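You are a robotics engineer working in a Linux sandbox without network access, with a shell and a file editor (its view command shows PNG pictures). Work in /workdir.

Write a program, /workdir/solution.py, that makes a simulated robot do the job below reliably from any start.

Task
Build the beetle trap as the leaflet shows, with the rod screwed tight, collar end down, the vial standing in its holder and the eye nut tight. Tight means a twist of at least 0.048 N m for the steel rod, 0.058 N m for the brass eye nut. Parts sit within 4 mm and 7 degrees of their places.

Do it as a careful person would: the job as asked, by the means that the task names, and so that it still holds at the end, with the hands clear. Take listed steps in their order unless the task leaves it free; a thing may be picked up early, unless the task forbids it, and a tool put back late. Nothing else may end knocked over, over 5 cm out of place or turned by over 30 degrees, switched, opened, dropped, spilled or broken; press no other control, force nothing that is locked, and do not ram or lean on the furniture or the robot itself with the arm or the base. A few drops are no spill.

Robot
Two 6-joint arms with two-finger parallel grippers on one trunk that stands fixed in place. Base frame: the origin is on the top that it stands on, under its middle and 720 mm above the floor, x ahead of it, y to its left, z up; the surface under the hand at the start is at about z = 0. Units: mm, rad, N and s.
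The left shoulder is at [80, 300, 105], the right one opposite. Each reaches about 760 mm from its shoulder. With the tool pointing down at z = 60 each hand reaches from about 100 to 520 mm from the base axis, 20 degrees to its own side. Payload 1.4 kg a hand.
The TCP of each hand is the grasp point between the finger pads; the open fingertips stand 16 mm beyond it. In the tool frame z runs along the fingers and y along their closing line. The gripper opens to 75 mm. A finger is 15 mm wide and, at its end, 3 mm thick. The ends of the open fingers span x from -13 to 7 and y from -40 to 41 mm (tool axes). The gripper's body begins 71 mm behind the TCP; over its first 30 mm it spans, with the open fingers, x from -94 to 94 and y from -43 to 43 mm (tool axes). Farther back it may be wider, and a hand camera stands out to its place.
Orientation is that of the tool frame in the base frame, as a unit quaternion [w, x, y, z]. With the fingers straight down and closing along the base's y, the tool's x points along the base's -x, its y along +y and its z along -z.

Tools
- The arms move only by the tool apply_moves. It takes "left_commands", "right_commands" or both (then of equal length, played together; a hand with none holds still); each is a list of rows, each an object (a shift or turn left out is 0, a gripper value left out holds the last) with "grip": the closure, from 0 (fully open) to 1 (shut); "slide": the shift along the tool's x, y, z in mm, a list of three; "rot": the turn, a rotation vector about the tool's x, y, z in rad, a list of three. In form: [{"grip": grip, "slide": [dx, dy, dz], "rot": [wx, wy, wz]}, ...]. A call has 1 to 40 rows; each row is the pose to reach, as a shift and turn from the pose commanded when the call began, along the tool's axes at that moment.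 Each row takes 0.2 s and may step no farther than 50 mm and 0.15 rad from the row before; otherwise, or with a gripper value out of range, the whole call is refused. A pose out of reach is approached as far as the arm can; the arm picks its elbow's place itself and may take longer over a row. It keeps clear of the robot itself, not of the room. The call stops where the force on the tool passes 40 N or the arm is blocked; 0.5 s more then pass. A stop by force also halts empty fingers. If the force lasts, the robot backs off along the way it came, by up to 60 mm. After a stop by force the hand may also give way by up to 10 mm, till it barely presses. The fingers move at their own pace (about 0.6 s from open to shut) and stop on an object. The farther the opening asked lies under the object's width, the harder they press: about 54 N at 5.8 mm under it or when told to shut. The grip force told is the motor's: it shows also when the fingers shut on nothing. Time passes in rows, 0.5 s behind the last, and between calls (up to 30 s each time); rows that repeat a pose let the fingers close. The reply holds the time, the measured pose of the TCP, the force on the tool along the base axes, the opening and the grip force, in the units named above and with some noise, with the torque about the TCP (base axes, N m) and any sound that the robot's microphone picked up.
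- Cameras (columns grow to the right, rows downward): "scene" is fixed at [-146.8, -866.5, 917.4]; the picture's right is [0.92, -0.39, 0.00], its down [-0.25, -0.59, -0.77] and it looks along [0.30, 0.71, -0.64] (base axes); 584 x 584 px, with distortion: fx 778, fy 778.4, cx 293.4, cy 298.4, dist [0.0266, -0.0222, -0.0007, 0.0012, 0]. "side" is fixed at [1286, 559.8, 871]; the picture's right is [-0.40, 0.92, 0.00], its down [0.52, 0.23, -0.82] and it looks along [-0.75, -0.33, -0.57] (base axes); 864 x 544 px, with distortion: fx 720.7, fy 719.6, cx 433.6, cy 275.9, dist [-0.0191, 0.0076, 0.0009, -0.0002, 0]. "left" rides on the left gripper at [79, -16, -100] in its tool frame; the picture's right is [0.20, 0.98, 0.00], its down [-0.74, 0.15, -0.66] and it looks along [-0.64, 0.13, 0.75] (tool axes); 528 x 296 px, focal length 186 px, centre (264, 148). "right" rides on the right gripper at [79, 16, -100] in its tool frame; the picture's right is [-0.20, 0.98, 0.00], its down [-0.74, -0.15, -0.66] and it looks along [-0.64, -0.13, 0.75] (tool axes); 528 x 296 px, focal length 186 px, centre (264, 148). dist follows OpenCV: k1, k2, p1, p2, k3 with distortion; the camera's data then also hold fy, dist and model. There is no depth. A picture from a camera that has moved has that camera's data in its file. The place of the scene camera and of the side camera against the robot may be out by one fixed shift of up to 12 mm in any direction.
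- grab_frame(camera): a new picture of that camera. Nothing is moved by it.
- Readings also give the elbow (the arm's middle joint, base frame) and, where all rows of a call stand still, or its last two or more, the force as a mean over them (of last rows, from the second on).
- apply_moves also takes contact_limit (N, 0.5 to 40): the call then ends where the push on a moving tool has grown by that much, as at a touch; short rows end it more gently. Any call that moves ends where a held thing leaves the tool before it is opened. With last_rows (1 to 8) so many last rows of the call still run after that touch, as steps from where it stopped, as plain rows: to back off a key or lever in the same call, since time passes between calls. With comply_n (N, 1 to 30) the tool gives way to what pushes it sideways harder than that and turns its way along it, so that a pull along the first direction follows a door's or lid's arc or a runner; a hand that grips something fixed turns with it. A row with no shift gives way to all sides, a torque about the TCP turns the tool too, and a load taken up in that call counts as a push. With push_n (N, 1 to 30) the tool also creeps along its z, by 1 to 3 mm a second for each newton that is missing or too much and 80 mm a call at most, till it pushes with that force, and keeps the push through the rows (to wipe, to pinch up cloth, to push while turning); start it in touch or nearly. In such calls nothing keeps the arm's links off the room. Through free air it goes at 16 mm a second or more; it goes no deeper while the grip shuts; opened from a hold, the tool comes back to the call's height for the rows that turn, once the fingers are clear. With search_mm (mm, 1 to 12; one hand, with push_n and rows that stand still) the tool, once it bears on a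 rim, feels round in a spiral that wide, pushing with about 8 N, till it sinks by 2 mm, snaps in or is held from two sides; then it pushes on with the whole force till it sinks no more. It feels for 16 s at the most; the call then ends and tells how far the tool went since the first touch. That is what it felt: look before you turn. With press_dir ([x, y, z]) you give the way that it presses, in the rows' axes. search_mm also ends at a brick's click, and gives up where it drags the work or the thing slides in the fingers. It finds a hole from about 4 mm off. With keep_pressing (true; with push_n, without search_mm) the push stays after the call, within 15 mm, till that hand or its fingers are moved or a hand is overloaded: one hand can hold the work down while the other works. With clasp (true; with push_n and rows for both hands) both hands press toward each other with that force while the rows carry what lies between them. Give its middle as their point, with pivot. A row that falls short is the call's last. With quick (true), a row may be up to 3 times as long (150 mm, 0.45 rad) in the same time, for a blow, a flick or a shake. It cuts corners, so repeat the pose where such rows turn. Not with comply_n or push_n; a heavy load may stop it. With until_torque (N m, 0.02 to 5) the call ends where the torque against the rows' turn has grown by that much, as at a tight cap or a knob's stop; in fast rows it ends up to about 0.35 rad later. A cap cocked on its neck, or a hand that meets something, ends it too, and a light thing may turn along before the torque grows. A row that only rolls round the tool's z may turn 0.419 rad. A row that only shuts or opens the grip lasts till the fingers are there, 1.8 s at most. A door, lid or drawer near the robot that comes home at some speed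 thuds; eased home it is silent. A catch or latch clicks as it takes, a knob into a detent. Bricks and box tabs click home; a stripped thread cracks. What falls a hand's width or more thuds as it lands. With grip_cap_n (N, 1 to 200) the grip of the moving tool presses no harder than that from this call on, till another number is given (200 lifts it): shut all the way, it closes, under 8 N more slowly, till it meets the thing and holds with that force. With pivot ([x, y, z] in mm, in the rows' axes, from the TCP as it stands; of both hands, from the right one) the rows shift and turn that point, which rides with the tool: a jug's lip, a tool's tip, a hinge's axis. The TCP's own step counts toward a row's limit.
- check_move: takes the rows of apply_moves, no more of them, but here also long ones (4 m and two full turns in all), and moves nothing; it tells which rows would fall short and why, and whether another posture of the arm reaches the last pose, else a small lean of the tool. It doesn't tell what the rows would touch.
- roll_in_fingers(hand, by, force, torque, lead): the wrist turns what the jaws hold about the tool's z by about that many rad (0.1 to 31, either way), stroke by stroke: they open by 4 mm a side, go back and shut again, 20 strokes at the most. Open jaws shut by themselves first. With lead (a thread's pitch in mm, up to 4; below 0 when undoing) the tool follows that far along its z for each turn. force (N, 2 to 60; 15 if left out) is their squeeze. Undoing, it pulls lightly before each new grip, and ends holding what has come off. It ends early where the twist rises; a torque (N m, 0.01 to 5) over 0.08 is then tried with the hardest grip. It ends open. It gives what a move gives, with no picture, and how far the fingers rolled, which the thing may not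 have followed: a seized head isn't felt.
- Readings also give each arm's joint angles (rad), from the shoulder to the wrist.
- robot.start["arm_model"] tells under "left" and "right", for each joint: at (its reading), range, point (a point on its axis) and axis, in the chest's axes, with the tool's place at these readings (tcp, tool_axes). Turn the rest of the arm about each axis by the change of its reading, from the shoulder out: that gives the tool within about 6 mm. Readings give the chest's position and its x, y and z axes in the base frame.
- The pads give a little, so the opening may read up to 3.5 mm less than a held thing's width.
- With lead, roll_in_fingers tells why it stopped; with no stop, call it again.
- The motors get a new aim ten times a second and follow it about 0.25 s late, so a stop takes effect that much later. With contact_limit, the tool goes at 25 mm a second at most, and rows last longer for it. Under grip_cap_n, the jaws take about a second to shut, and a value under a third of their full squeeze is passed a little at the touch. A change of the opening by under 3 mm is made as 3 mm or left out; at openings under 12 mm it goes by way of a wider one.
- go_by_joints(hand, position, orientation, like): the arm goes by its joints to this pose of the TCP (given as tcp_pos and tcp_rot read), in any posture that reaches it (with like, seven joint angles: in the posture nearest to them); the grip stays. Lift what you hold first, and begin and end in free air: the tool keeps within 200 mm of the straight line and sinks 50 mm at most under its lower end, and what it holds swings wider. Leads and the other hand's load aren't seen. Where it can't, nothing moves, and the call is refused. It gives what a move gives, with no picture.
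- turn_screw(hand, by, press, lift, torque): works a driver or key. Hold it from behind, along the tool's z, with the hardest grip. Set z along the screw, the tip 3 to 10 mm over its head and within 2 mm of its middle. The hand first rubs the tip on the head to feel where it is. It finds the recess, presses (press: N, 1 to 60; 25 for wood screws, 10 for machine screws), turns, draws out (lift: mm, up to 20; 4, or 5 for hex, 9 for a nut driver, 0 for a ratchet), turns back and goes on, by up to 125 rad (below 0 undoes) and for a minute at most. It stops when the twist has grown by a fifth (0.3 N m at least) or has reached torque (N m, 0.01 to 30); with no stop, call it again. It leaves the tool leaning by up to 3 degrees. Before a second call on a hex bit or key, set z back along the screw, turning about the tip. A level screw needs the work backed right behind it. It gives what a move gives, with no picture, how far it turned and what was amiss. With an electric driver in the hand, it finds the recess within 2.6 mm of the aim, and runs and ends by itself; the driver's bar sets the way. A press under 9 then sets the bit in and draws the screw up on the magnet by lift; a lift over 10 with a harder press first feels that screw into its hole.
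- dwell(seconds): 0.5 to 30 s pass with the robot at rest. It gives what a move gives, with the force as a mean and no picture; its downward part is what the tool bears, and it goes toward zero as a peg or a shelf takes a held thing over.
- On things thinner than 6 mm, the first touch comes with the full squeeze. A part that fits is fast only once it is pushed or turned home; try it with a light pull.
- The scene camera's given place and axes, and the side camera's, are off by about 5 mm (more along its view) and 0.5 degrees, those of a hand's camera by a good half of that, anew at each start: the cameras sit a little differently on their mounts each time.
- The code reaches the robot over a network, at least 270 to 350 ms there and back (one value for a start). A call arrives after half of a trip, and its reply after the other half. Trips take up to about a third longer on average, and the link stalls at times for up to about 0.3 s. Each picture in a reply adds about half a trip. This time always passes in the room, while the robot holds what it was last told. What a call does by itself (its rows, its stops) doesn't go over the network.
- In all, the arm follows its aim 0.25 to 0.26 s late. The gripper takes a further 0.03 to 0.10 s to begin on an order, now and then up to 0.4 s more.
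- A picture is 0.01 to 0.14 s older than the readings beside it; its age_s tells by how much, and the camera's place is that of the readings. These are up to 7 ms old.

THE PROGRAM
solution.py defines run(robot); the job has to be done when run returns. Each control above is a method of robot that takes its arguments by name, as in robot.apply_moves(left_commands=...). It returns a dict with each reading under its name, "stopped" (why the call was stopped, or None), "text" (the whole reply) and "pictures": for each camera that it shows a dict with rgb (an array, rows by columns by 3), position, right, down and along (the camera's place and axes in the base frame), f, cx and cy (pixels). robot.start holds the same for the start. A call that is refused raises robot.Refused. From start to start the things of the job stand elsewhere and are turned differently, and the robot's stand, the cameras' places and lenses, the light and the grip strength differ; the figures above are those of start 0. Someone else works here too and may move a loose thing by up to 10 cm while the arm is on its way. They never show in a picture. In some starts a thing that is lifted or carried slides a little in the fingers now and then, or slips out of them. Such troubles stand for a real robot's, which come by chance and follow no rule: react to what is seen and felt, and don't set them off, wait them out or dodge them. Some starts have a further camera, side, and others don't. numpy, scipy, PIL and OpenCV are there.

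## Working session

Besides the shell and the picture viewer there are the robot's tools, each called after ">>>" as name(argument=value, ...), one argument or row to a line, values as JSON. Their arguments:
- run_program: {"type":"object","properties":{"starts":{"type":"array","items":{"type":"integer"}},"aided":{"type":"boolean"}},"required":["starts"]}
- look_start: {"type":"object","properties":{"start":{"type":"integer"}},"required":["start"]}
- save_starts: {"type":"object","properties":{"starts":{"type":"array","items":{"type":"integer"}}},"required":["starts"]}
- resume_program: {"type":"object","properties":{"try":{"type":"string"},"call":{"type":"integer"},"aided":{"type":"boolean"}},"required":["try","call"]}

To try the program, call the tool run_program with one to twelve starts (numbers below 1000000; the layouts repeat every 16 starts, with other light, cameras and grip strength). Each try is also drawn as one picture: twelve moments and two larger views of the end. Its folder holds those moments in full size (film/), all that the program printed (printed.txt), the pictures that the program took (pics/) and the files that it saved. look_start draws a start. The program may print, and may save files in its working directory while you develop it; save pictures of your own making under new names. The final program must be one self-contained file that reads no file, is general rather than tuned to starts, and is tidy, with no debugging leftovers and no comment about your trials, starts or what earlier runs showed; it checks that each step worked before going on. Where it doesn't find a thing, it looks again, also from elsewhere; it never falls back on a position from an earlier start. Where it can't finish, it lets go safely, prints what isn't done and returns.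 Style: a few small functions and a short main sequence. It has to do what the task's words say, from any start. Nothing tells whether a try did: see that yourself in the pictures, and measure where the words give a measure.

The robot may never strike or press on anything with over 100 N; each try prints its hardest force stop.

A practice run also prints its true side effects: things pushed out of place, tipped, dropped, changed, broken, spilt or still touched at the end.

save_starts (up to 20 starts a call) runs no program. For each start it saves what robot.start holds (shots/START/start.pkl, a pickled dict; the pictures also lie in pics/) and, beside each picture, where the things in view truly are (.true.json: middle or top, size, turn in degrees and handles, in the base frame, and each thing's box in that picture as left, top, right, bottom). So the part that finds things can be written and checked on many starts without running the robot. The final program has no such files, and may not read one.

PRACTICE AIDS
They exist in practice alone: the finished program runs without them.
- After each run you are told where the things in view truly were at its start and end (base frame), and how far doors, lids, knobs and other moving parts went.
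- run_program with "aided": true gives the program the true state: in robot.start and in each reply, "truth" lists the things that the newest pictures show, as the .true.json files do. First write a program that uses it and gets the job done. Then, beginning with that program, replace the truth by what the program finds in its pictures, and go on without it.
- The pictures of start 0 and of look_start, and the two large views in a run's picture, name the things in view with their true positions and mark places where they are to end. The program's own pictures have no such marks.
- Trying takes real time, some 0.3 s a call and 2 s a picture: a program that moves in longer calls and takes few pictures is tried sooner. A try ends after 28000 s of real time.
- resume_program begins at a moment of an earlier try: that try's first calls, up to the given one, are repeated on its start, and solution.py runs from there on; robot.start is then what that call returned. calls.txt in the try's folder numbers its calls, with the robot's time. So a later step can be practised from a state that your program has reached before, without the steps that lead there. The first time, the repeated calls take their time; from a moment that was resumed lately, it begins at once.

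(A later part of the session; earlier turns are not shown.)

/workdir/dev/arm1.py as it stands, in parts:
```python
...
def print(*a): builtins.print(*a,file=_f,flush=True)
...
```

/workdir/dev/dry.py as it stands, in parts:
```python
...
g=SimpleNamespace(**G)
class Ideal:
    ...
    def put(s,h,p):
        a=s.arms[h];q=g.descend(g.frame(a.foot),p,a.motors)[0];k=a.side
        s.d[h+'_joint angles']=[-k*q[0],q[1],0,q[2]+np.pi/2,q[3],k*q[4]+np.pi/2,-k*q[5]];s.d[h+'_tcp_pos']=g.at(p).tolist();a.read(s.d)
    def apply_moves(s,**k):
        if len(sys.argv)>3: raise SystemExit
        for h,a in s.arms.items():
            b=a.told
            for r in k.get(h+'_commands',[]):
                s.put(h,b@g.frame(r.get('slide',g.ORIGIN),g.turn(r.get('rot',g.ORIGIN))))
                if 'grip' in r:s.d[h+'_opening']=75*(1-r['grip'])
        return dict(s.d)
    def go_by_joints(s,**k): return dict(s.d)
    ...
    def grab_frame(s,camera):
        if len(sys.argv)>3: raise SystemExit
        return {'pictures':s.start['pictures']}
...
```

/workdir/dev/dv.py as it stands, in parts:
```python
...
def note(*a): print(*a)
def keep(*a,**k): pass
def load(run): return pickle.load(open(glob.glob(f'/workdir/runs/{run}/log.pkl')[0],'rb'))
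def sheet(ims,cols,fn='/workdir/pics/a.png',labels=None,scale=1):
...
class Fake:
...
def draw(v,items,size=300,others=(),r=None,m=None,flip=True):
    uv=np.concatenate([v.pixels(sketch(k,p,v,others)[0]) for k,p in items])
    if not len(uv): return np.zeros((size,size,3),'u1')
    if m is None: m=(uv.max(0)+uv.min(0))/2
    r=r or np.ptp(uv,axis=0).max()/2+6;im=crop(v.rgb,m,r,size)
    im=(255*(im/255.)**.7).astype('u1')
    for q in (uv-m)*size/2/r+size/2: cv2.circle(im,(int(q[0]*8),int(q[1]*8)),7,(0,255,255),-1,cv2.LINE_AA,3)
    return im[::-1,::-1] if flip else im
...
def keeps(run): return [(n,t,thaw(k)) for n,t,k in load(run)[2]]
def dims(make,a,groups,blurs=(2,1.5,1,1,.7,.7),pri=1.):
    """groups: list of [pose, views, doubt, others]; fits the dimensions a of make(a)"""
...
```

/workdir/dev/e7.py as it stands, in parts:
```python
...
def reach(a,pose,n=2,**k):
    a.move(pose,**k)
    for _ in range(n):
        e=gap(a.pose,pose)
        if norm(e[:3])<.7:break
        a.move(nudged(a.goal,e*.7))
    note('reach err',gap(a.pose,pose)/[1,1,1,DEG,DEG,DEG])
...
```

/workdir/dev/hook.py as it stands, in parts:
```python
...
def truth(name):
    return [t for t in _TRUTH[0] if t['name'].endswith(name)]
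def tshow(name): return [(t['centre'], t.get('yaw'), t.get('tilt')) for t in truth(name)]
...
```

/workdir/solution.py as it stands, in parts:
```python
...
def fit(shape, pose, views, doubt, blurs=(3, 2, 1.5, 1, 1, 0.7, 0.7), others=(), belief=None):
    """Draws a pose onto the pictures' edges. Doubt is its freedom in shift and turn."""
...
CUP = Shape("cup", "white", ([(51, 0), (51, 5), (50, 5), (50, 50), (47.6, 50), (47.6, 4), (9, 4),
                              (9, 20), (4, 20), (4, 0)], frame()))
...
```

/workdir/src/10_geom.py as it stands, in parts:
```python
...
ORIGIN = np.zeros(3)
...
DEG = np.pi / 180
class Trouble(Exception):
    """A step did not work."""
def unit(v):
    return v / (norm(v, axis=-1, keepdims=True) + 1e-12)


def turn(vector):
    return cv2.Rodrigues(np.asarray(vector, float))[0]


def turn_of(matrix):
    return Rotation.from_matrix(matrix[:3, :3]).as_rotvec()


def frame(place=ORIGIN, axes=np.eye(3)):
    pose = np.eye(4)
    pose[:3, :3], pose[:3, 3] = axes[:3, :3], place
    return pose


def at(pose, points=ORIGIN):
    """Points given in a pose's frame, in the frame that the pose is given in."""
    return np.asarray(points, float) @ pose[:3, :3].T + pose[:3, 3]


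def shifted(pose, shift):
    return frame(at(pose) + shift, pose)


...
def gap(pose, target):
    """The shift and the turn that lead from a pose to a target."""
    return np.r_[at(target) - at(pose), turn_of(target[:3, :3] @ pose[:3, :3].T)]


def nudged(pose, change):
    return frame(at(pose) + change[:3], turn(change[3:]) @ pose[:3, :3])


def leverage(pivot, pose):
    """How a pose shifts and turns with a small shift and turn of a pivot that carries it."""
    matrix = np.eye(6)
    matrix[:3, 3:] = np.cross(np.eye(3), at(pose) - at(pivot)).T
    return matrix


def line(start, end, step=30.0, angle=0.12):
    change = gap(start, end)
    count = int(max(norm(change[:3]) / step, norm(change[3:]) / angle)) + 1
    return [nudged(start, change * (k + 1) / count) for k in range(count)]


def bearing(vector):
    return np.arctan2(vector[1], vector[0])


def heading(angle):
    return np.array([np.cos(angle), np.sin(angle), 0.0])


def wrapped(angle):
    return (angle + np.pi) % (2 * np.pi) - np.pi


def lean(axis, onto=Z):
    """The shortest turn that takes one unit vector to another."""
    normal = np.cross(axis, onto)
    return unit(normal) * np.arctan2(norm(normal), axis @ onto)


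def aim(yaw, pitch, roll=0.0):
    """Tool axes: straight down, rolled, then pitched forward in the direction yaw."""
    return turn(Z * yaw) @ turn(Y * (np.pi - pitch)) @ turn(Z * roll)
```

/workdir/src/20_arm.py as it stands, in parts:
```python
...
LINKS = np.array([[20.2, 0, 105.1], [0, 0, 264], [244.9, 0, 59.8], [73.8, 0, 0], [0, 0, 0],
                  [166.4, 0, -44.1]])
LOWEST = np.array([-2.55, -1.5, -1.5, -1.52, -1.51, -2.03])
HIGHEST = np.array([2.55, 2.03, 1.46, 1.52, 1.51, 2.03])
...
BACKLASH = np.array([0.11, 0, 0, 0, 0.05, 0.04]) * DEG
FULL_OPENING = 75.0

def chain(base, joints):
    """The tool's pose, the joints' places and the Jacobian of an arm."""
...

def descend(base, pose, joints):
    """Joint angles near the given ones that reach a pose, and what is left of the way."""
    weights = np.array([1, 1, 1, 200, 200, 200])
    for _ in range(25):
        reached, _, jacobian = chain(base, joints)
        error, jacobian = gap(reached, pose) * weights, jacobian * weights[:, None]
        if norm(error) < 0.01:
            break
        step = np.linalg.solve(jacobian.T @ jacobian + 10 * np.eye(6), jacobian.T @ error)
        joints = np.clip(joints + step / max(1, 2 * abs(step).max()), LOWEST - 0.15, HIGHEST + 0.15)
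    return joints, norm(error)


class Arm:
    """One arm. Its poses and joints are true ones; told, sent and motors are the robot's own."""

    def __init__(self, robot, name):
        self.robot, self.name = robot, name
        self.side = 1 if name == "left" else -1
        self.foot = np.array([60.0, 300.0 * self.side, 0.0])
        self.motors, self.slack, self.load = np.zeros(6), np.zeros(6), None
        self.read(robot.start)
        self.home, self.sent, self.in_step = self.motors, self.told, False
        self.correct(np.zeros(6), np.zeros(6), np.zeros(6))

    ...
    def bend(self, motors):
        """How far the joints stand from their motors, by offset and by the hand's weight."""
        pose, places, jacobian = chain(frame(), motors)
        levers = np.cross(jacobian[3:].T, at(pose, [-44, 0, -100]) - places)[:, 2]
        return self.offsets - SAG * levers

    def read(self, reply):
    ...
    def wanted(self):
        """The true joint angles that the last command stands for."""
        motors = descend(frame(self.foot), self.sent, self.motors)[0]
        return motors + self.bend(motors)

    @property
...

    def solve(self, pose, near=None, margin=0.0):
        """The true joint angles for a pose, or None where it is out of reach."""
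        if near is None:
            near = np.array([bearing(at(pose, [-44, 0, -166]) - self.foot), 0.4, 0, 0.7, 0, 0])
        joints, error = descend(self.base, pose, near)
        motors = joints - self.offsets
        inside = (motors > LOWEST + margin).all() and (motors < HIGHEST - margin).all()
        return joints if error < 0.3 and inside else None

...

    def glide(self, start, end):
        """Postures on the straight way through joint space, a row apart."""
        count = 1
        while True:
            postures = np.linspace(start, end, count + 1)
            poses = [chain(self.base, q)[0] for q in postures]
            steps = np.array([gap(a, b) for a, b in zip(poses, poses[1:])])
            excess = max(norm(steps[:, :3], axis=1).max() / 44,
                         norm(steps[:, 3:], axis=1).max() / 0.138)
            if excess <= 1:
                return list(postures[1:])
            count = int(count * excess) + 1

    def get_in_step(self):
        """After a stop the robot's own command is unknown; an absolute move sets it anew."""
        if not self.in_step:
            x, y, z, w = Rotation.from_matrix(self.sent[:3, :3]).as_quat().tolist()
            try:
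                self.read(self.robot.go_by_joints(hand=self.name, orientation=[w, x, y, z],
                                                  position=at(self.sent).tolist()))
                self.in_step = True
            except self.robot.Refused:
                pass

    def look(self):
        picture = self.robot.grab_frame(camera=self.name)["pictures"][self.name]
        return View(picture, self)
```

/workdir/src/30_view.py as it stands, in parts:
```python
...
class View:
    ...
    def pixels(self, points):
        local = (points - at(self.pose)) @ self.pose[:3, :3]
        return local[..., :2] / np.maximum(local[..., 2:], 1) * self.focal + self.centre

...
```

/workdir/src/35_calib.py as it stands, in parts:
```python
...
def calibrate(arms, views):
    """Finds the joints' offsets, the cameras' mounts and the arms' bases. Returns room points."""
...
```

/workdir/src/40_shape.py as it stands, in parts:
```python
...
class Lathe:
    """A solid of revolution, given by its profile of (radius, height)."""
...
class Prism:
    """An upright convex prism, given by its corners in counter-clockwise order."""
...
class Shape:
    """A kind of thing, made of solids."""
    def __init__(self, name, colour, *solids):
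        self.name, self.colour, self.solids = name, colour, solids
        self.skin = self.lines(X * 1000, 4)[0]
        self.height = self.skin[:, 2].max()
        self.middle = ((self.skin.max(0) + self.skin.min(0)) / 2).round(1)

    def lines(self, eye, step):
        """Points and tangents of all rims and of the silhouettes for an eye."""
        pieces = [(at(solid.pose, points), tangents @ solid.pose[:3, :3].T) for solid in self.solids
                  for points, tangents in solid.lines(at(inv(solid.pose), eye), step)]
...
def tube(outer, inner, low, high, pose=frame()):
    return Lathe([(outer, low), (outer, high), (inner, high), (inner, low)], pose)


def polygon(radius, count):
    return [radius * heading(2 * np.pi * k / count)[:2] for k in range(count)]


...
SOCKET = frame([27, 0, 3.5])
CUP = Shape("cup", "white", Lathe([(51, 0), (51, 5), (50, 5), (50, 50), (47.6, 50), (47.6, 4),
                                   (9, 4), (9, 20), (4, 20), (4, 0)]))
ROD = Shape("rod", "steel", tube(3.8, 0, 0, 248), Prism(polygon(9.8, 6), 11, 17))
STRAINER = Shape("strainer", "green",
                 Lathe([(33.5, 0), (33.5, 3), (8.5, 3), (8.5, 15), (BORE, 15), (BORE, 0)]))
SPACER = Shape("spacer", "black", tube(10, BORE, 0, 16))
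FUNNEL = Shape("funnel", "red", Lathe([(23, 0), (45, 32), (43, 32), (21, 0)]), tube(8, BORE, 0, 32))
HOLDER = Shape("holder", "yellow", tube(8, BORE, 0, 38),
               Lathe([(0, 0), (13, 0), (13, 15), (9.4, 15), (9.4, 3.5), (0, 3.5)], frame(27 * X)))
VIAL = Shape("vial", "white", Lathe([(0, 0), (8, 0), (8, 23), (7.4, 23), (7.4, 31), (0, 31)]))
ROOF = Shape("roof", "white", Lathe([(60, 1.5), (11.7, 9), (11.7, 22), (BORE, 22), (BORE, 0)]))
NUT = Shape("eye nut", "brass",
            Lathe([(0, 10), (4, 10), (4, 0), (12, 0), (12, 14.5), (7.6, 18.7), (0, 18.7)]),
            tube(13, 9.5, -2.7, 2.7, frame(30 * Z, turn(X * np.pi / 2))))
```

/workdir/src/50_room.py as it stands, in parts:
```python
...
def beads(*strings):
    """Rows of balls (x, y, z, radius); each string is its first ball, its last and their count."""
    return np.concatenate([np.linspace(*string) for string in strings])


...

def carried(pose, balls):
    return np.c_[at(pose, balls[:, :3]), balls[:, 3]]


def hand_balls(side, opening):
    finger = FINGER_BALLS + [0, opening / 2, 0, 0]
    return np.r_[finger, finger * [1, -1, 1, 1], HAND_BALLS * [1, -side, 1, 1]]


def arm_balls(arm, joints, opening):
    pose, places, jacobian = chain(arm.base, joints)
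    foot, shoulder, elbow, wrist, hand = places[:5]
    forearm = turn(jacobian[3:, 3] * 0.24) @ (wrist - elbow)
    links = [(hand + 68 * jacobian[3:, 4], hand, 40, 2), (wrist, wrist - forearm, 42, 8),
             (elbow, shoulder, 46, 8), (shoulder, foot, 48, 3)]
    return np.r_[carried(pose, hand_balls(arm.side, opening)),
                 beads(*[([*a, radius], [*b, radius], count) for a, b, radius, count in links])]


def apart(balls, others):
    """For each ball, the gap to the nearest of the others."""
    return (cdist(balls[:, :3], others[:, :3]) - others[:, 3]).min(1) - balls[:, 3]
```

```bash
cd /workdir && python3 - <<'E'
import re
s=open('src/20_arm.py').read()
a=s.index('def descend');b=s.index('class Arm:')
s=s[:a]+'''def posture(base, pose):
    """The joint angles that put the tool at a pose. Too far a pose overstretches the elbow."""
    pose = inv(base) @ pose
    flange = pose[:3, 2::-1] * [1, 1, -1]
    wrist = at(pose) - flange @ LINKS[5]
    facing = turn(-bearing(wrist) * Z)
    flange = facing @ flange
    pitch = np.arctan2(-flange[2, 0], flange[0, 0])
    span = facing @ wrist - LINKS[0] - turn(pitch * Y) @ LINKS[3]
    span, upper, fore = (way[2] + 1j * way[0] for way in (span, LINKS[1], LINKS[2]))
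    cosine = (abs(span) ** 2 - abs(upper) ** 2 - abs(fore) ** 2) / abs(2 * upper * fore)
    elbow = np.arccos(np.clip(cosine, -1, 1)) - np.angle(fore)
    shoulder = np.angle(span / (upper + fore * np.exp(1j * elbow)))
    return np.array([bearing(wrist), shoulder, elbow, pitch - shoulder - elbow,
                     np.arcsin(flange[1, 0]), np.arctan2(-flange[1, 2], flange[1, 1])])


'''+s[b:]
s=s.replace("LOWEST = np.array([-2.55, -1.5, -1.5,","LOWEST = np.array([-2.55, -1.5, -1.1,")
s=s.replace("FULL_OPENING = 75.0","STIFFNESS = np.array([80, 80, 80, 10, 10, 10]) * 1000\nFULL_OPENING = 75.0")
s=s.replace('''        self.motors, self.slack, self.load = np.zeros(6), np.zeros(6), None
''','''        self.motors, self.slack, self.lead = np.zeros((3, 6))
        self.load = self.other = None
''')
s=s.replace('''        motors = descend(frame(self.foot), self.sent, self.motors)[0]
        return motors + self.bend(motors)
''','''        motors = posture(frame(self.foot), self.sent)
        return motors + self.bend(motors) - self.lead
''')
a=s.index('    def solve');b=s.index('    def glide')
s=s[:a]+'''    def solve(self, pose, margin=0.0):
        """The true joint angles for a pose, or None where it is out of reach."""
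        joints = posture(self.base, pose)
        return joints if self.leeway(joints) > margin else None

    def leeway(self, joints):
        return np.minimum(joints - self.offsets - LOWEST, HIGHEST + self.offsets - joints).min()

    def strain(self, point, force):
        """By how much the soft joints must be led for a point of the hand to exert a force."""
        pose, _, jacobian = chain(self.base, self.joints)
        return force @ (leverage(pose, frame(point)) @ jacobian)[:3] / STIFFNESS

    def heed(self, reply):
        """Takes in a reply. Tells whether the call ran to its end."""
        for arm in (self, self.other):
            arm.read(reply)
            if reply["stopped"] or any(arm.name + " hand out of reach" in key for key in reply):
                arm.sent, arm.in_step = arm.told, False
        return self.sent is not self.told

    def play(self, postures, opening=None, **options):
        """Runs through a list of true joint angles, one a row. Tells whether it got to the end."""
        for first in range(0, len(postures), 40):
            poses = [chain(frame(self.foot), q + self.lead - self.bend(q - self.offsets))[0]
                     for q in postures[first:first + 40]]
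            steps = [inv(self.sent) @ pose for pose in poses]
            rows = [{"slide": at(s).tolist(), "rot": turn_of(s).tolist()} for s in steps]
            if opening is not None:
                rows[0]["grip"] = float(np.clip(1 - opening / FULL_OPENING, 0, 1))
            reply = self.robot.apply_moves(**{self.name + "_commands": rows}, **options)
            self.sent = poses[-1]
            if not self.heed(reply):
                return False
        return True

    def follow(self, poses, **options):
        postures = [self.solve(pose, -0.012) for pose in poses]
        if any(joints is None for joints in postures):
            raise Trouble(f"the {self.name} arm can't reach {at(poses[-1]).round()}")
        return self.play(postures, **options)

    def move(self, pose, step=30.0, angle=0.12, **options):
        return self.follow(line(self.goal, pose, step, angle), **options)

    def settle(self, pose, point=ORIGIN, within=1.0, tries=6):
        """Leads the joints till a point of the hand has truly come to its place in a pose."""
        self.move(pose, 12, 0.06)
        for n in range(tries):
            if norm((at(self.pose, point) - at(pose, point)) * [1, 1, 0.5]) < within:
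                break
            self.lead += np.clip(self.wanted - self.joints, -0.05, 0.05) * max(0.8 - 0.15 * n, 0.4)
            self.follow([pose])
        note('settled', n, at(self.pose, point) - at(pose, point), gap(self.pose, pose)[3:] / DEG, self.lead * 1000)  #D

    def grip(self, opening, force=200):
        row = {"grip": float(np.clip(1 - opening / FULL_OPENING, 0, 1))}
        self.heed(self.robot.apply_moves(**{self.name + "_commands": [row]}, grip_cap_n=force))

'''+s[b:]
s=s.replace("self.read(self.robot.go_by_joints(","self.heed(self.robot.go_by_joints(")
open('src/20_arm.py','w').write(s)
s=open('src/40_shape.py').read()
s=s.replace("Prism(polygon(9.8, 6), 11, 17)","Prism(polygon(9.2, 6), 10.8, 16.3)")
open('src/40_shape.py','w').write(s)
s=open('dev/dry.py').read()
s=s.replace("g.descend(g.frame(a.foot),p,a.motors)[0]","g.posture(g.frame(a.foot),p)")
open('dev/dry.py','w').write(s)
E
./py - <<'E'
from dv import *
r=np.random.default_rng(0);b=frame([1,2,3],turn([.01,.02,.03]));t=time.time()
print(max(abs(posture(b,chain(b,q)[0])-q).max() for q in r.uniform([-2,0,-1,-1.5,-1.5,-2],[2,1,.5,1.5,1.5,2],(500,6))),time.time()-t)
L=load('009_start1')[1]
print(L[79][2]['pictures']['right']['right'],L[79][2].keys())
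E
grep -h "out of reach" runs/*/out.txt | head -3
```

```text
4.440892098500626e-15 0.07712268829345703
[-0.63  0.78  0.05] dict_keys(['stopped', 'text', 'taken', 'truth', 'pictures'])
```

```bash
cd /workdir && ./py - <<'E'
from dv import *
start=load('009_start1')[0];L,R=[Arm(Fake(start),h) for h in('left','right')]
cup=np.array([360,29,0.]);yaw=bearing(cup-L.foot);ry=bearing(cup-R.foot)
W=[]
for target,T in((cup+Z*21,frame(cup+Z*157,aim(yaw,75*DEG))),(cup+Z*258,frame(cup+Z*285,aim(yaw,40*DEG)))):
    obs=np.r_[arm_balls(L,L.solve(T),7),np.c_[CUP.skin+cup,0*CUP.skin[:,0]],beads(([*cup,4],[*cup+Z*270,4],30))]
    im=np.full((450,1440,3),255,'u1');r=np.random.default_rng(0);t=time.time();n=0
    for _ in range(20000):
        A=aim(ry+r.uniform(-1.3,1.3),r.uniform(-.5,1.8),r.uniform(-2,2));px=np.array([r.uniform(-1.1,1.1),r.uniform(-.55,.3),1]);d=r.uniform(90,200)
        if abs(px[0])<.5 and px[1]>-.2:continue
        P=frame(target-A@at(R.mount,unit(px)*d),A);q=R.solve(P,.03)
        if q is None:continue
        B=arm_balls(R,q,0)
        if min(apart(B,obs).min(),(B[:,2]-B[:,3]).min()-30)<18:continue
        e=at(P@R.mount)-target;n+=1;z=d/norm(px)
        cv2.circle(im,(int(720+4*wrapped(bearing(e)-ry-np.pi)/DEG),int(360-4*np.arcsin(e[2]/d)/DEG)),3,(255,0,0) if z<100 else (0,180,0) if z<135 else (0,0,255),-1)
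    for a in range(-180,180,30):cv2.line(im,(720+4*a,0),(720+4*a,450),(0,0,0));cv2.putText(im,str(a),(722+4*a,440),0,.5,(0,0,0))
    for a in (0,30,60):cv2.line(im,(0,360-4*a),(1440,360-4*a),(0,0,0))
    print(n,time.time()-t,wrapped(yaw-ry)/DEG);W.append(im)
sheet(W,1,scale=.75)
E
```

```text
0 5.202087163925171 -89.73230333361721
0 3.9411885738372803 -89.73230333361721
```

View /workdir/pics/a.png

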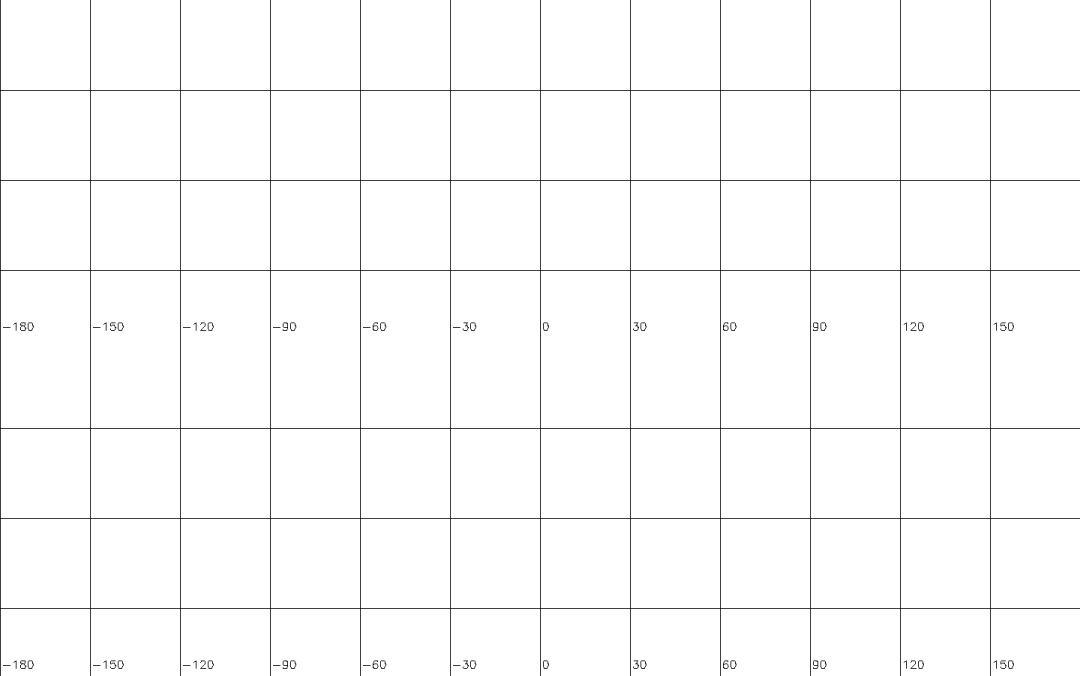

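```bash
cd /workdir && cat > /tmp/a.py <<'E'
from dv import *
start=load('009_start1')[0];L,R=[Arm(Fake(start),h) for h in('left','right')]
cup=np.array([360,29,0.]);yaw=bearing(cup-L.foot);ry=bearing(cup-R.foot)
W=[]
for target,T in((cup+Z*21,frame(cup+Z*157,aim(yaw,75*DEG))),(cup+Z*258,frame(cup+Z*285,aim(yaw,40*DEG)))):
    obs=np.r_[arm_balls(L,L.solve(T),7),np.c_[CUP.skin+cup,0*CUP.skin[:,0]],beads(([*cup,4],[*cup+Z*270,4],30))]
    im=np.full((450,1440,3),255,'u1');r=np.random.default_rng(0);t=time.time();n=0
    for _ in range(20000):
        A=aim(ry+r.uniform(-1.3,1.3),r.uniform(-.5,1.8),r.uniform(-2,2));px=np.array([r.uniform(-1.1,1.1),r.uniform(-.55,.3),1]);d=r.uniform(90,200)
        if abs(px[0])<.5 and px[1]>-.2:continue
        P=frame(target-A@at(R.mount,unit(px)*d),A);q=R.solve(P,.03)
        if q is None:continue
        B=arm_balls(R,q,0)[:-3]
        if min(apart(B,obs).min(),(B[:,2]-B[:,3]).min()-30)<18:continue
        e=at(P@R.mount)-target;n+=1;z=d/norm(px)
        cv2.circle(im,(int(720+4*wrapped(bearing(e)-ry-np.pi)/DEG),int(360-4*np.arcsin(e[2]/d)/DEG)),3,(255,0,0) if z<100 else (0,180,0) if z<135 else (0,0,255),-1)
    for a in range(-180,180,30):cv2.line(im,(720+4*a,0),(720+4*a,450),(0,0,0));cv2.putText(im,str(a),(722+4*a,440),0,.5,(0,0,0))
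    for a in (0,30,60):cv2.line(im,(0,360-4*a),(1440,360-4*a),(0,0,0))
    print(n,time.time()-t,wrapped(yaw-ry)/DEG);W.append(im)
sheet(W,1,scale=.75)
E
./py /tmp/a.py
```

```text
160 5.138715982437134 -89.73230333361721
1964 3.7822582721710205 -89.73230333361721
```

View /workdir/pics/a.png

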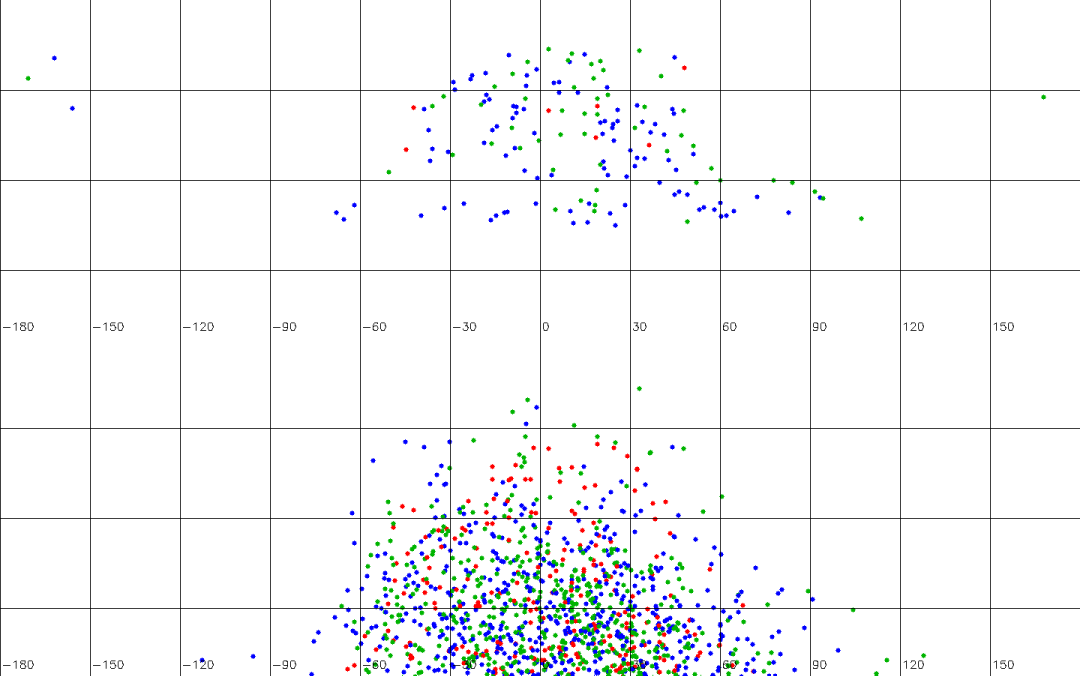

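```bash
cd /workdir && python3 - <<'E'
s=open('src/50_room.py').read()
s=s.replace(''',
             (elbow, shoulder, 46, 8), (shoulder, foot, 48, 3)]''',''',
             (elbow, shoulder, 46, 8)]''').replace("foot, shoulder, elbow, wrist, hand = places[:5]","shoulder, elbow, wrist, hand = places[1:5]")
s=s.replace('''    return np.r_[carried(pose, hand_balls(arm.side, opening)),
''','''    load = carried(pose @ arm.hold, arm.load.shape.balls) if arm.load else np.zeros((0, 4))
    return np.r_[load, carried(pose, hand_balls(arm.side, opening)),
''')
s=s.replace('''    return np.concatenate([np.linspace(*string) for string in strings])''','''    return np.concatenate([a + np.outer(np.arange(count) / max(count - 1, 1), np.subtract(b, a))
                           for a, b, count in strings])''')
s+='''

def short(value, need):
    """By how much values fall short of what is needed, summed."""
    return np.maximum(need - np.asarray(value), 0).sum()


def cheapest(costs, values, spread, trials=700):
    """Random search. Costs yields its terms one by one, so that bad trials end early."""
    least, start = np.inf, np.array(values, float)
    for scale in np.geomspace(2, 0.03, trials):
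        change = DICE.normal(size=len(start)) * spread
        trial = start + change if scale > 0.6 else values + change * scale
        for total in itertools.accumulate(costs(*trial)):
            if total >= least:
                break
        else:
            least, values = total, trial
    return values, least


class Part:
    def __init__(self, shape, pose):
        self.shape, self.pose = shape, pose

    @property
    def balls(self):
        return carried(self.pose, self.shape.balls)

    @property
    def middle(self):
        return at(self.pose, self.shape.middle)


class Room:
    """What one arm has to keep clear of, as things stand."""

    def __init__(self, arm, ignored=(), opening=None):
        self.arm, self.table, other = arm, arm.table, arm.other
        self.opening = arm.opening if opening is None else opening
        parts = [part.balls for part in self.table.parts
                 if part not in (arm.load, other.load, *ignored)]
        self.partner = arm_balls(other, other.joints, other.opening)
        self.balls = np.concatenate([self.table.fixtures, self.partner, *parts])

    def gaps(self, balls):
        low, high = balls[:, :3].min(0) - 130, balls[:, :3].max(0) + 130
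        near = ((self.balls[:, :3] > low) & (self.balls[:, :3] < high)).all(1)
        near[0] = True
        return np.minimum(apart(balls, self.balls[near]),
                          balls[:, 2] - balls[:, 3] - self.table.ground(balls))

    def clearance(self, joints):
        balls = arm_balls(self.arm, joints, self.opening)
        return min(self.gaps(balls[:-3]).min(), apart(balls[:-18], balls[-8:]).min())

    def passable(self, start, end, margin):
        ends = [self.clearance(joints) - 1.5 for joints in (start, end)]
        length = norm((end - start) * SWEEP)
        shares = DICE.permutation(np.linspace(0, 1, int(length / 14) + 3)[1:-1])
        return all(self.clearance(start + share * (end - start)) > min(
            margin, ends[0] + share * length / 8, ends[1] + (1 - share) * length / 8)
            for share in shares)

    def route(self, start, end, margin):
        """The corners of a free way through joint space, or None."""
        anchors = np.array([start, end, [start[0], *RAISED], [end[0], *RAISED]])
        trials = np.r_[anchors[2:], anchors[DICE.integers(0, 4, 160)]
                       + DICE.normal(size=(160, 6)) * DICE.uniform(10, 90, (160, 1)) / SWEEP]
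        nodes = np.array([start, end] + [joints for joints in trials if self.arm.leeway(joints) > 0
                                         and self.clearance(joints) > margin + 5])
        lengths = cdist(nodes * SWEEP, nodes * SWEEP) + 40
        for _ in range(300):
            before = sparse.csgraph.dijkstra(lengths, indices=1, return_predecessors=True)[1]
            if before[0] < 0:
                break
            path = [0]
            while path[-1] != 1:
                path.append(before[path[-1]])
            for a, b in zip(path, path[1:]):
                if not self.passable(nodes[a], nodes[b], margin):
                    lengths[a, b] = lengths[b, a] = 0
                    break
            else:
                return nodes[path]
        return None


def travel(arm, pose, ignored=(), pace=1.0):
    """Takes a hand to a pose through free air."""
    room, end = Room(arm, ignored), arm.solve(pose)
    if end is None:
        raise Trouble(f"the {arm.name} arm can't reach {at(pose).round()}")
    for margin in (24, 16, 10, 10):
        arm.get_in_step()
        corners = [arm.wanted, end]
        if not room.passable(*corners, margin):
            corners = room.route(*corners, margin)
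            note('route', margin, None if corners is None else len(corners))  #D
        if corners is not None and arm.play(
                [joints for leg in zip(corners, corners[1:]) for joints in arm.glide(*leg, pace)]):
            return
    raise Trouble(f"the {arm.name} arm finds no way to {at(pose).round()}")


def vantage(arm, target, side, rise, distance, size, opening=None):
    """A pose whose camera sees a ball round the target, from about that side, rise and distance."""
    room, ahead = Room(arm, opening=opening), bearing(target - arm.foot)
    own = hand_balls(arm.side, room.opening)[:-1]

    def pose_of(a, b, far, *angles):
        axes = aim(*angles)
        eye = target + far * (np.sin(b) * Z - np.cos(b) * heading(ahead + a))
        return frame(eye - axes @ at(arm.mount), axes)

    def costs(a, b, far, *angles):
        yield ((a - side) / 0.25) ** 2 + ((b - rise) / 0.15) ** 2 + (far / distance - 1) ** 2 * 10
        pose = pose_of(a, b, far, *angles)
        x, y, z = at(inv(pose @ arm.mount), target)
        yield short([0.8 * z - 0.6 * abs(x), 0.6 * z - 0.8 * abs(y)], size + 5) + abs(x) / 200
        joints = posture(arm.base, pose)
        yield 300 * short(arm.leeway(joints), 0.05) + norm(joints - arm.wanted) / 3
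        sight = beads(([*at(arm.mount), 0], [*at(inv(pose), target), size], 9))[2:]
        yield short(apart(sight, own).min(), 0) / 2
        yield short(apart(carried(pose, sight[:-2] * [1, 1, 1, 0.3]), room.partner).min(), 0) / 2
        yield 2 * short(room.clearance(joints), 22)

    values, cost = cheapest(costs, [side, rise, distance, ahead + side, np.pi / 2 - 0.7 - rise, 0],
                            [0.2, 0.12, distance / 5, 0.5, 0.4, 0.6], 1500)
    note('vantage', round(cost, 1), values / [DEG, DEG, 1, DEG, DEG, DEG], room.clearance(posture(arm.base, pose_of(*values))))  #D
    return pose_of(*values) if cost < 15 else None
'''
s=s.replace('''

def carried''','''SWEEP = np.array([400, 400, 350, 250, 170, 110])
RAISED = np.array([-0.35, -0.1, 1.2, 0, 0])
DICE = np.random.default_rng(0)


def carried''')
open('src/50_room.py','w').write(s)
s=open('src/40_shape.py').read()
s=s.replace('''.round(1)

''','''.round(1)
        some = np.unique(self.skin // 9, axis=0, return_index=True)[1]
        self.balls = np.c_[self.skin[some], 0 * some]

''')
open('src/40_shape.py','w').write(s)
s=open('src/20_arm.py').read()
s=s.replace("def glide(self, start, end):","def glide(self, start, end, pace=1.0):")
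s=s.replace("/ 0.138)\n","/ 0.138) / pace\n")
s=s.replace("                return list(postures[1:])","                return [*postures[1:-1], end + (start - end) / count / 3, end]")
s=s.replace("self.load = self.other = None","self.load = self.hold = self.other = self.table = None")
open('src/20_arm.py','w').write(s)
E
cat > dev/lib.py <<'E'
SURVEY = [(0, 270, 150, 0, 10, 0, 75), (0, 270, 150, 0, 10, -65, 75), (0, 240, 150, 0, 10, -118, 0),
          (-10, 350, 140, -10, 15, -45, 0),(-10, 350, 140, -10, 15, 50, 0),
          (-40, 280, 150, -40, 10, 115, 0), (-45, 280, 150, -45, 10, 60, 0), (-60, 230, 150, -60, 10, 0, 0), (-55, 240, 150, -55, 10, -70, 75),
          (-40, 400, 110, -40, 32, 0, 75), (-45, 360, 270, -45, 42, 0, 75), (-40, 380, 240, -85, 60, 0, 40), (-25, 400, 230, 10, 60, 0, 40),
          (0, 280, 230, 0, 32, 0, 75)]
def go(a,pose,**k):
    q=a.solve(pose)
    if q is None: raise Trouble(f'reach {at(pose)}')
    a.play(a.glide(a.wanted,q)[-40:],**k);a.get_in_step()
def reach(a,pose,n=2,**k):
    a.move(pose,**k)
    for _ in range(n):
        e=gap(a.pose,pose)
        if norm(e[:3])<.7:break
        a.move(nudged(a.goal,e*.7))
def tp(k,i=0):
    t=truth(k.name)[i];R=turn(Z*DEG*t['yaw'])@turn(X*DEG*t['tilt']*(-1 if k is ROD else 1));return frame(np.array(t['centre'])-R@k.middle,R)
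def st(a,tag): note(tag,at(a.pose),'lag',gap(a.pose,a.goal)/[1,1,1,DEG,DEG,DEG],'F',a.force,'T',a.reply[a.name+'_wrist_torque'],'open',a.opening,a.reply[a.name+'_grasp_force'])
class TrueTable:
    def __init__(s):
        s.parts=[Part(k,tp(k,i)) for k in (CUP,ROD,STRAINER,SPACER,FUNNEL,HOLDER,VIAL,ROOF,NUT) for i in range(len(truth(k.name)))]
        y=s.y=truth('leaflet')[0]['centre'][1]
        s.fixtures=beads(*[([530+.57*z,y-205,z,12],[530+.57*z,y+205,z,12],18) for z in range(0,270,22)],*[([516,y+k*130,22,8],[516,y+k*360,22,8],24) for k in(1,-1)],
            ([0,0,0,60],[0,0,50,60],3),([0,0,80,25],[0,0,600,25],20),([60,300,0,50],[60,300,50,50],3),([60,-300,0,50],[60,-300,50,50],3))
    def ground(s,p): return 8*((abs(p[:,0]-365)<160)&(abs(abs(p[:,1]-s.y)-245)<125))
def survey(robot):
    arms=[Arm(robot,'left'),Arm(robot,'right')];V=[];table=TrueTable()
    for a,b in zip(arms,arms[::-1]):a.other=b;a.table=table
    for a in arms[::-1]:
        a.get_in_step();s=a.side
        for az,r,z,yaw,pitch,roll,o in SURVEY:
            go(a,frame(a.foot+heading(az*s*DEG)*r+Z*z,aim(yaw*s*DEG,pitch*DEG,roll*s*DEG)),opening=o);V.append(a.look())
    calibrate(arms,V);return arms,V
def snap(tag,*arms):
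    V=[a.look() for a in arms];keep(tag,v=V);len(_LOG)<71 and arms[0].robot.grab_frame(camera='scene');note(tag,'rod',tshow('rod'),'cup',tshow('cup'));return V
def P6(p): return np.r_[at(p),p[:2,2]/DEG,bearing(p[:,0])/DEG]
E
sed -i 's#&& cat dev/\$1;#\&\& cat dev/lib.py dev/$1;#' mk
cat > dev/e8.py <<'E'
def run(robot):
    (L,R),V=survey(robot);cup,rod=L.table.parts[:2]
    g=frame(at(rod.pose,[0,0,135])+Z*2,aim(0,-15*DEG))
    go(L,shifted(g,Z*45),opening=30);snap('over rod',L)
    reach(L,g,step=10);snap('at rod',L);L.grip(0,40);L.hold=inv(L.pose)@rod.pose;L.hold[1,3]=0;L.load=rod
    L.move(shifted(g,Z*45),step=10);L.move(frame(at(g)+Z*170-X*20,aim(0,15*DEG)));snap('lifted',L)
    c=at(cup.pose);yaw=bearing(c-L.foot)
    def T(z,y=0):
        P=frame(ORIGIN,aim(yaw+y,75*DEG));P=frame(ORIGIN,turn(lean((P@L.hold)[:3,2])))@P;return shifted(P,at(cup.pose)+Z*z-at(P@L.hold))
    travel(L,T(75));L.settle(T(60),at(L.hold),2);L.settle(T(26),at(L.hold),2);V=[]
    for s in(-.7,.7):
        travel(R,vantage(R,c+Z*28,s,.7,130,22));V+=snap('obs',R)
    keep('state',tool=L.pose,hold=L.hold,cup=cup.pose,v=V+[L.look()])
E
./mk e8.py 008_start1 71 && time ./py dev/dry.py
```

```text
[61] over rod rod [([367.0, 171.0, 24.0], -90.0, 90)] cup [([360.0, 29.0, 25.0], 40.0, 0)]
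[66] at rod rod [([367.0, 171.0, 24.0], -90.0, 90)] cup [([360.0, 29.0, 25.0], 40.0, 0)]
[71] lifted rod [([346.0, 174.0, 186.0], -98.0, 61)] cup [([360.0, 29.0, 25.0], 40.0, 0)]
[71] route 24 3
[74] settled 1 [-0.67  0.65 -0.76] [-0.04 -0.13  0.09] [-8.11  5.86 -7.97 -6.44 10.92 -0.03]
[75] settled 0 [-0.89  0.81 -0.86] [-0.06 -0.11  0.1 ] [-8.11  5.86 -7.97 -6.44 10.92 -0.03]
[75] vantage 3.0 [-42.38  45.72 179.56   9.39   6.79  62.3 ] 22.00525930291318
[77] obs rod [([346.0, 174.0, 186.0], -98.0, 61)] cup [([360.0, 29.0, 25.0], 40.0, 0)]
[77] vantage 1.9 [ 36.54  39.08 163.72  48.06  10.01  17.57] 22.15306325192221
[77] route 24 4
[79] obs rod [([346.0, 174.0, 186.0], -98.0, 61)] cup [([360.0, 29.0, 25.0], 40.0, 0)]
real	0m7.926s
user	0m8.274s
sys	0m0.790s
```

>>> resume_program(
  try="008_start1",
  call=71,
  aided=true,
)

```text
start 1: the program ran to its end; ended at 136 s after 10 calls; force stops 0; side effects: trap rod is still touched; picture: runs/013_start1/film.png
truly, at the start (base frame, mm): white collecting cup middle [360.0, 29.0, 25.0], turned 40.0 degrees; green strainer middle [123.0, -45.0, 8.0], turned 21.0 degrees; black spacer middle [243.0, -95.0, 8.0], turned -92.0 degrees; red funnel middle [194.0, 405.0, 16.0], turned -119.0 degrees; black spacer middle [374.0, -77.0, 8.0], turned -56.0 degrees; red funnel middle [365.0, 252.0, 24.0], turned -90.0 degrees; black spacer middle [223.0, -345.0, 16.0], turned 66.0 degrees; red funnel middle [448.0, 393.0, 21.0], turned -102.0 degrees; yellow lure holder middle [526.0, -397.0, 19.0], turned -46.0 degrees; brown lure vial middle [261.0, -379.0, 16.0], turned 85.0 degrees; white rain roof middle [427.0, -278.0, 19.0], turned 179.0 degrees; steel rod middle [367.0, 171.0, 24.0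], turned -90.0 degrees; brass eye nut middle [486.0, -37.0, 9.0], turned 161.0 degrees; funnel board middle [365.0, 260.0, 15.0], turned -90.0 degrees; roof board middle [365.0, -230.0, 15.0], turned -90.0 degrees; beetle trap leaflet middle [616.0, 15.0, 133.0], turned -90.0 degrees
truly, at the end (base frame, mm): white collecting cup middle [360.0, 29.0, 25.0], turned 40.0 degrees; green strainer middle [123.0, -45.0, 8.0], turned 21.0 degrees; black spacer middle [243.0, -95.0, 8.0], turned -92.0 degrees; red funnel middle [194.0, 405.0, 16.0], turned -119.0 degrees; black spacer middle [374.0, -77.0, 8.0], turned -56.0 degrees; red funnel middle [365.0, 252.0, 24.0], turned -90.0 degrees; black spacer middle [223.0, -345.0, 16.0], turned 66.0 degrees; red funnel middle [448.0, 393.0, 21.0], turned -102.0 degrees; yellow lure holder middle [526.0, -397.0, 19.0], turned -46.0 degrees; brown lure vial middle [261.0, -379.0, 16.0], turned 85.0 degrees; white rain roof middle [427.0, -278.0, 19.0], turned 179.0 degrees; steel rod middle [360.0, 28.0, 150.0], turned -147.0 degrees; brass eye nut middle [486.0, -37.0, 9.0], turned 161.0 degrees; beetle trap leaflet middle [616.0, 15.0, 133.0], turned -90.0 degrees; roof board middle [365.0, -230.0, 15.0], turned -90.0 degrees; funnel board middle [365.0, 260.0, 15.0], turned -90.0 degrees
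```

```bash
cd /workdir && ls runs | tail -3 && tail -12 runs/013_start1/out.txt && cat > /tmp/a.py <<'E'
from dv import *
k=keeps('013_start1')[-1][2];V=k['v'];rod=k['tool']@k['hold']
P6=lambda p:np.r_[at(p),p[:2,2]/DEG,bearing(p[:,0])/DEG]
cup,s=fit(CUP,k['cup'],V[:2],[3,3,2,.01,.01,1],others=[(ROD,rod)]);print(P6(cup),s,P6(rod))
for v in V[:2]:
    c,s=fit(CUP,cup,[v],[2,2,2,.005,.005,1],others=[(ROD,rod)]);print(P6(c),s)
    v.clear;v.pose=shifted(v.pose,at(cup,Z*20)-at(c,Z*20))
R=[fit(ROD,rod@frame(ORIGIN,turn(Z*a*DEG)),V[:2],[2,2,2,.015,.015,.3],others=[(CUP,cup)]) for a in(0,15,30,45)]
for r,s in R:print(P6(r),s)
r=max(R,key=lambda x:x[1])[0]
sheet([v.rgb[::-1,::-1] for v in V]+[draw(v,[(ROD,r),(CUP,cup)],296,[(ROD,r),(CUP,cup)],28,v.pixels(at(r))) for v in V[:2]],3)
E
./py /tmp/a.py
```

```text
011_start1
012_start1
013_start1
[61] over rod rod [([367.0, 171.0, 24.0], -90.0, 90)] cup [([360.0, 29.0, 25.0], 40.0, 0)]
[66] at rod rod [([367.0, 171.0, 24.0], -90.0, 90)] cup [([360.0, 29.0, 25.0], 40.0, 0)]
[71] lifted rod [([346.0, 174.0, 186.0], -98.0, 61)] cup [([360.0, 29.0, 25.0], 40.0, 0)]
[71] route 24 3
[75] settled 2 [-0.72  1.19 -1.92] [-0.34 -0.01  0.1 ] [ -1.88   8.96 -14.51 -22.87   3.12   1.2 ]
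[76] settled 0 [ 1.34 -0.29  1.44] [-0.1   0.25  0.1 ] [ -1.88   8.96 -14.51 -22.87   3.12   1.2 ]
[76] vantage 2.2 [-35.04  42.58 169.66 -16.5    7.72  25.63] 22.038403718413285
[78] obs rod [([360.0, 28.0, 151.0], -147.0, 1)] cup [([360.0, 29.0, 25.0], 40.0, 0)]
[78] vantage 1.8 [ 36.54  39.08 163.72  48.06  10.01  17.57] 22.15306325192221
[78] route 24 4
[80] obs rod [([360.0, 28.0, 150.0], -147.0, 1)] cup [([360.0, 29.0, 25.0], 40.0, 0)]
[81] real 36 cpu 9
[358.77  28.26   0.88   0.59   0.31  40.45] 0.6076853313892445 [ 361.03   29.01   27.14   -0.18   -0.16 -132.21]
[360.2   28.57   0.03   0.35  -0.3  -19.87] 0.6328696055396418
[359.16  29.94  -0.28   0.42  -0.1    3.29] 0.6583919287363394
[ 358.78   28.25   28.25    0.23   -0.63 -117.4 ] 0.6613933343301073
[ 358.79   28.26   28.23    0.22   -0.64 -117.27] 0.665006368397371
[ 359.     28.44   28.13    0.09   -0.81 -113.95] 0.6271930728076041
[359.11  28.4   28.03  -0.01  -0.77 -83.72] 0.5245239116201492
```

View /workdir/pics/a.png

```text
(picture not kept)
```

```bash
cd /workdir && cat >> /tmp/a.py <<'E'
mk=lambda a:Shape("cup","white",Lathe([(a[0],0),(a[0],a[1]),(50,a[1]),(50,50),(a[2],50),(a[2],a[3]),(a[4],a[3]),(a[4],a[5]),(a[6],a[5]),(a[6],0)]))
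print(dims(mk,[51,5,47.6,8,9,20,4],[[cup,[v],[2,2,2,.01,.01,1],[(ROD,r)]] for v in V[:2]]))
mk=lambda a:Shape("rod","steel",Lathe([(0,0),(a[0],0),(a[0],13),(a[1],13),(a[1],248),(0,248)]),Prism(polygon(a[2],6),a[3],a[4]))
print(dims(mk,[3.7,3.8,9.2,10.8,16.3],[[r,V[:2],[2,2,2,.02,.02,1],[(CUP,cup)]]]))
E
./py /tmp/a.py | tail -2
```

```text
[48.56  5.74 47.68  7.81  8.97 19.76  4.11]
[ 4.    3.71  9.04 10.1  15.81]
```

```bash
cd /workdir && python3 - <<'E'
s=open('src/40_shape.py').read()
s=s.replace('''Lathe([(51, 0), (51, 5), (50, 5), (50, 50), (47.6, 50), (47.6, 4),
                                   (9, 4), (9, 20), (4, 20), (4, 0)]))''','''Lathe([(50, 0), (50, 5), (50, 50), (47.6, 50), (47.6, 8),
                                   (9, 8), (9, 20), (4.1, 20), (4.1, 0)]))''')
s=s.replace("tube(3.8, 0, 0, 248), Prism(polygon(9.2, 6), 10.8, 16.3)","tube(3.9, 0, 0, 248), Prism(polygon(9.1, 6), 10, 16)")
open('src/40_shape.py','w').write(s)
E
cp dev/e8.py dev/e9.py; cat >> dev/e9.py <<'E'
    r=L.pose@L.hold;cup.pose=fit(CUP,cup.pose,V,[3,3,2,.003,.003,1],others=[(ROD,r)])[0]
    def anchor(v):
        c=fit(CUP,cup.pose,[v],[2,2,2,.005,.005,1],others=[(ROD,r)])[0];d=at(cup.pose,Z*20)-at(c,Z*20);v.pose=shifted(v.pose,d);return d
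    for v in V:anchor(v)
    r=max([fit(ROD,r@frame(ORIGIN,turn(Z*a*DEG)),V,[2,2,2,.015,.015,.3],others=[(CUP,cup.pose)]) for a in(0,15,30,45)],key=lambda x:x[1])[0]
    L.hold=inv(L.pose)@r
    def info(tag):
        v=R.look();d=anchor(v);p=L.pose@L.hold;r,s=fit(ROD,p,[v],[1,1,1,.01,.01,.3],others=[(CUP,cup.pose)]);keep(tag,v=v,rod=r,cup=cup.pose)
        note(tag,'read',P6(shifted(p,-at(cup.pose))),'seen',P6(shifted(r,-at(cup.pose))),round(s,2),d,tshow('rod'),tshow('cup'),L.force)
    L.settle(T(23),at(L.hold),.6,10);info('near')
    for z in (21.5,20,18.5):
        L.move(T(z),1);info('down')
    for f in range(4):
        L.lead+=L.strain(at(L.pose@L.hold),-Z*.7);L.move(T(18.5));info('press')
E
./mk e9.py 013_start1 81 && ./py dev/dry.py | tail -3
```

```text
[94] press read [  -8.      7.29    5.99    1.86   -1.79 -117.43] seen [  -8.89    7.13    5.64    2.53   -1.67 -111.83] 0.15 [-0.52  0.72 -0.86] [([360.0, 28.0, 150.0], -147.0, 1)] [([360.0, 29.0, 25.0], 40.0, 0)] [-0.1 -0.1  0. ]
[96] press read [ -11.98   10.97    0.01    2.79   -2.63 -117.44] seen [ -11.33   12.85    0.46    2.33   -3.31 -126.59] 0.1 [-0.52  0.72 -0.86] [([360.0, 28.0, 150.0], -147.0, 1)] [([360.0, 29.0, 25.0], 40.0, 0)] [-0.1 -0.1  0. ]
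[98] press read [ -15.94   14.64   -5.72    3.69   -3.45 -117.45] seen [ -16.34   14.05   -5.63    3.87   -3.15 -112.29] 0.09 [-0.52  0.72 -0.86] [([360.0, 28.0, 150.0], -147.0, 1)] [([360.0, 29.0, 25.0], 40.0, 0)] [-0.1 -0.1  0. ]
```

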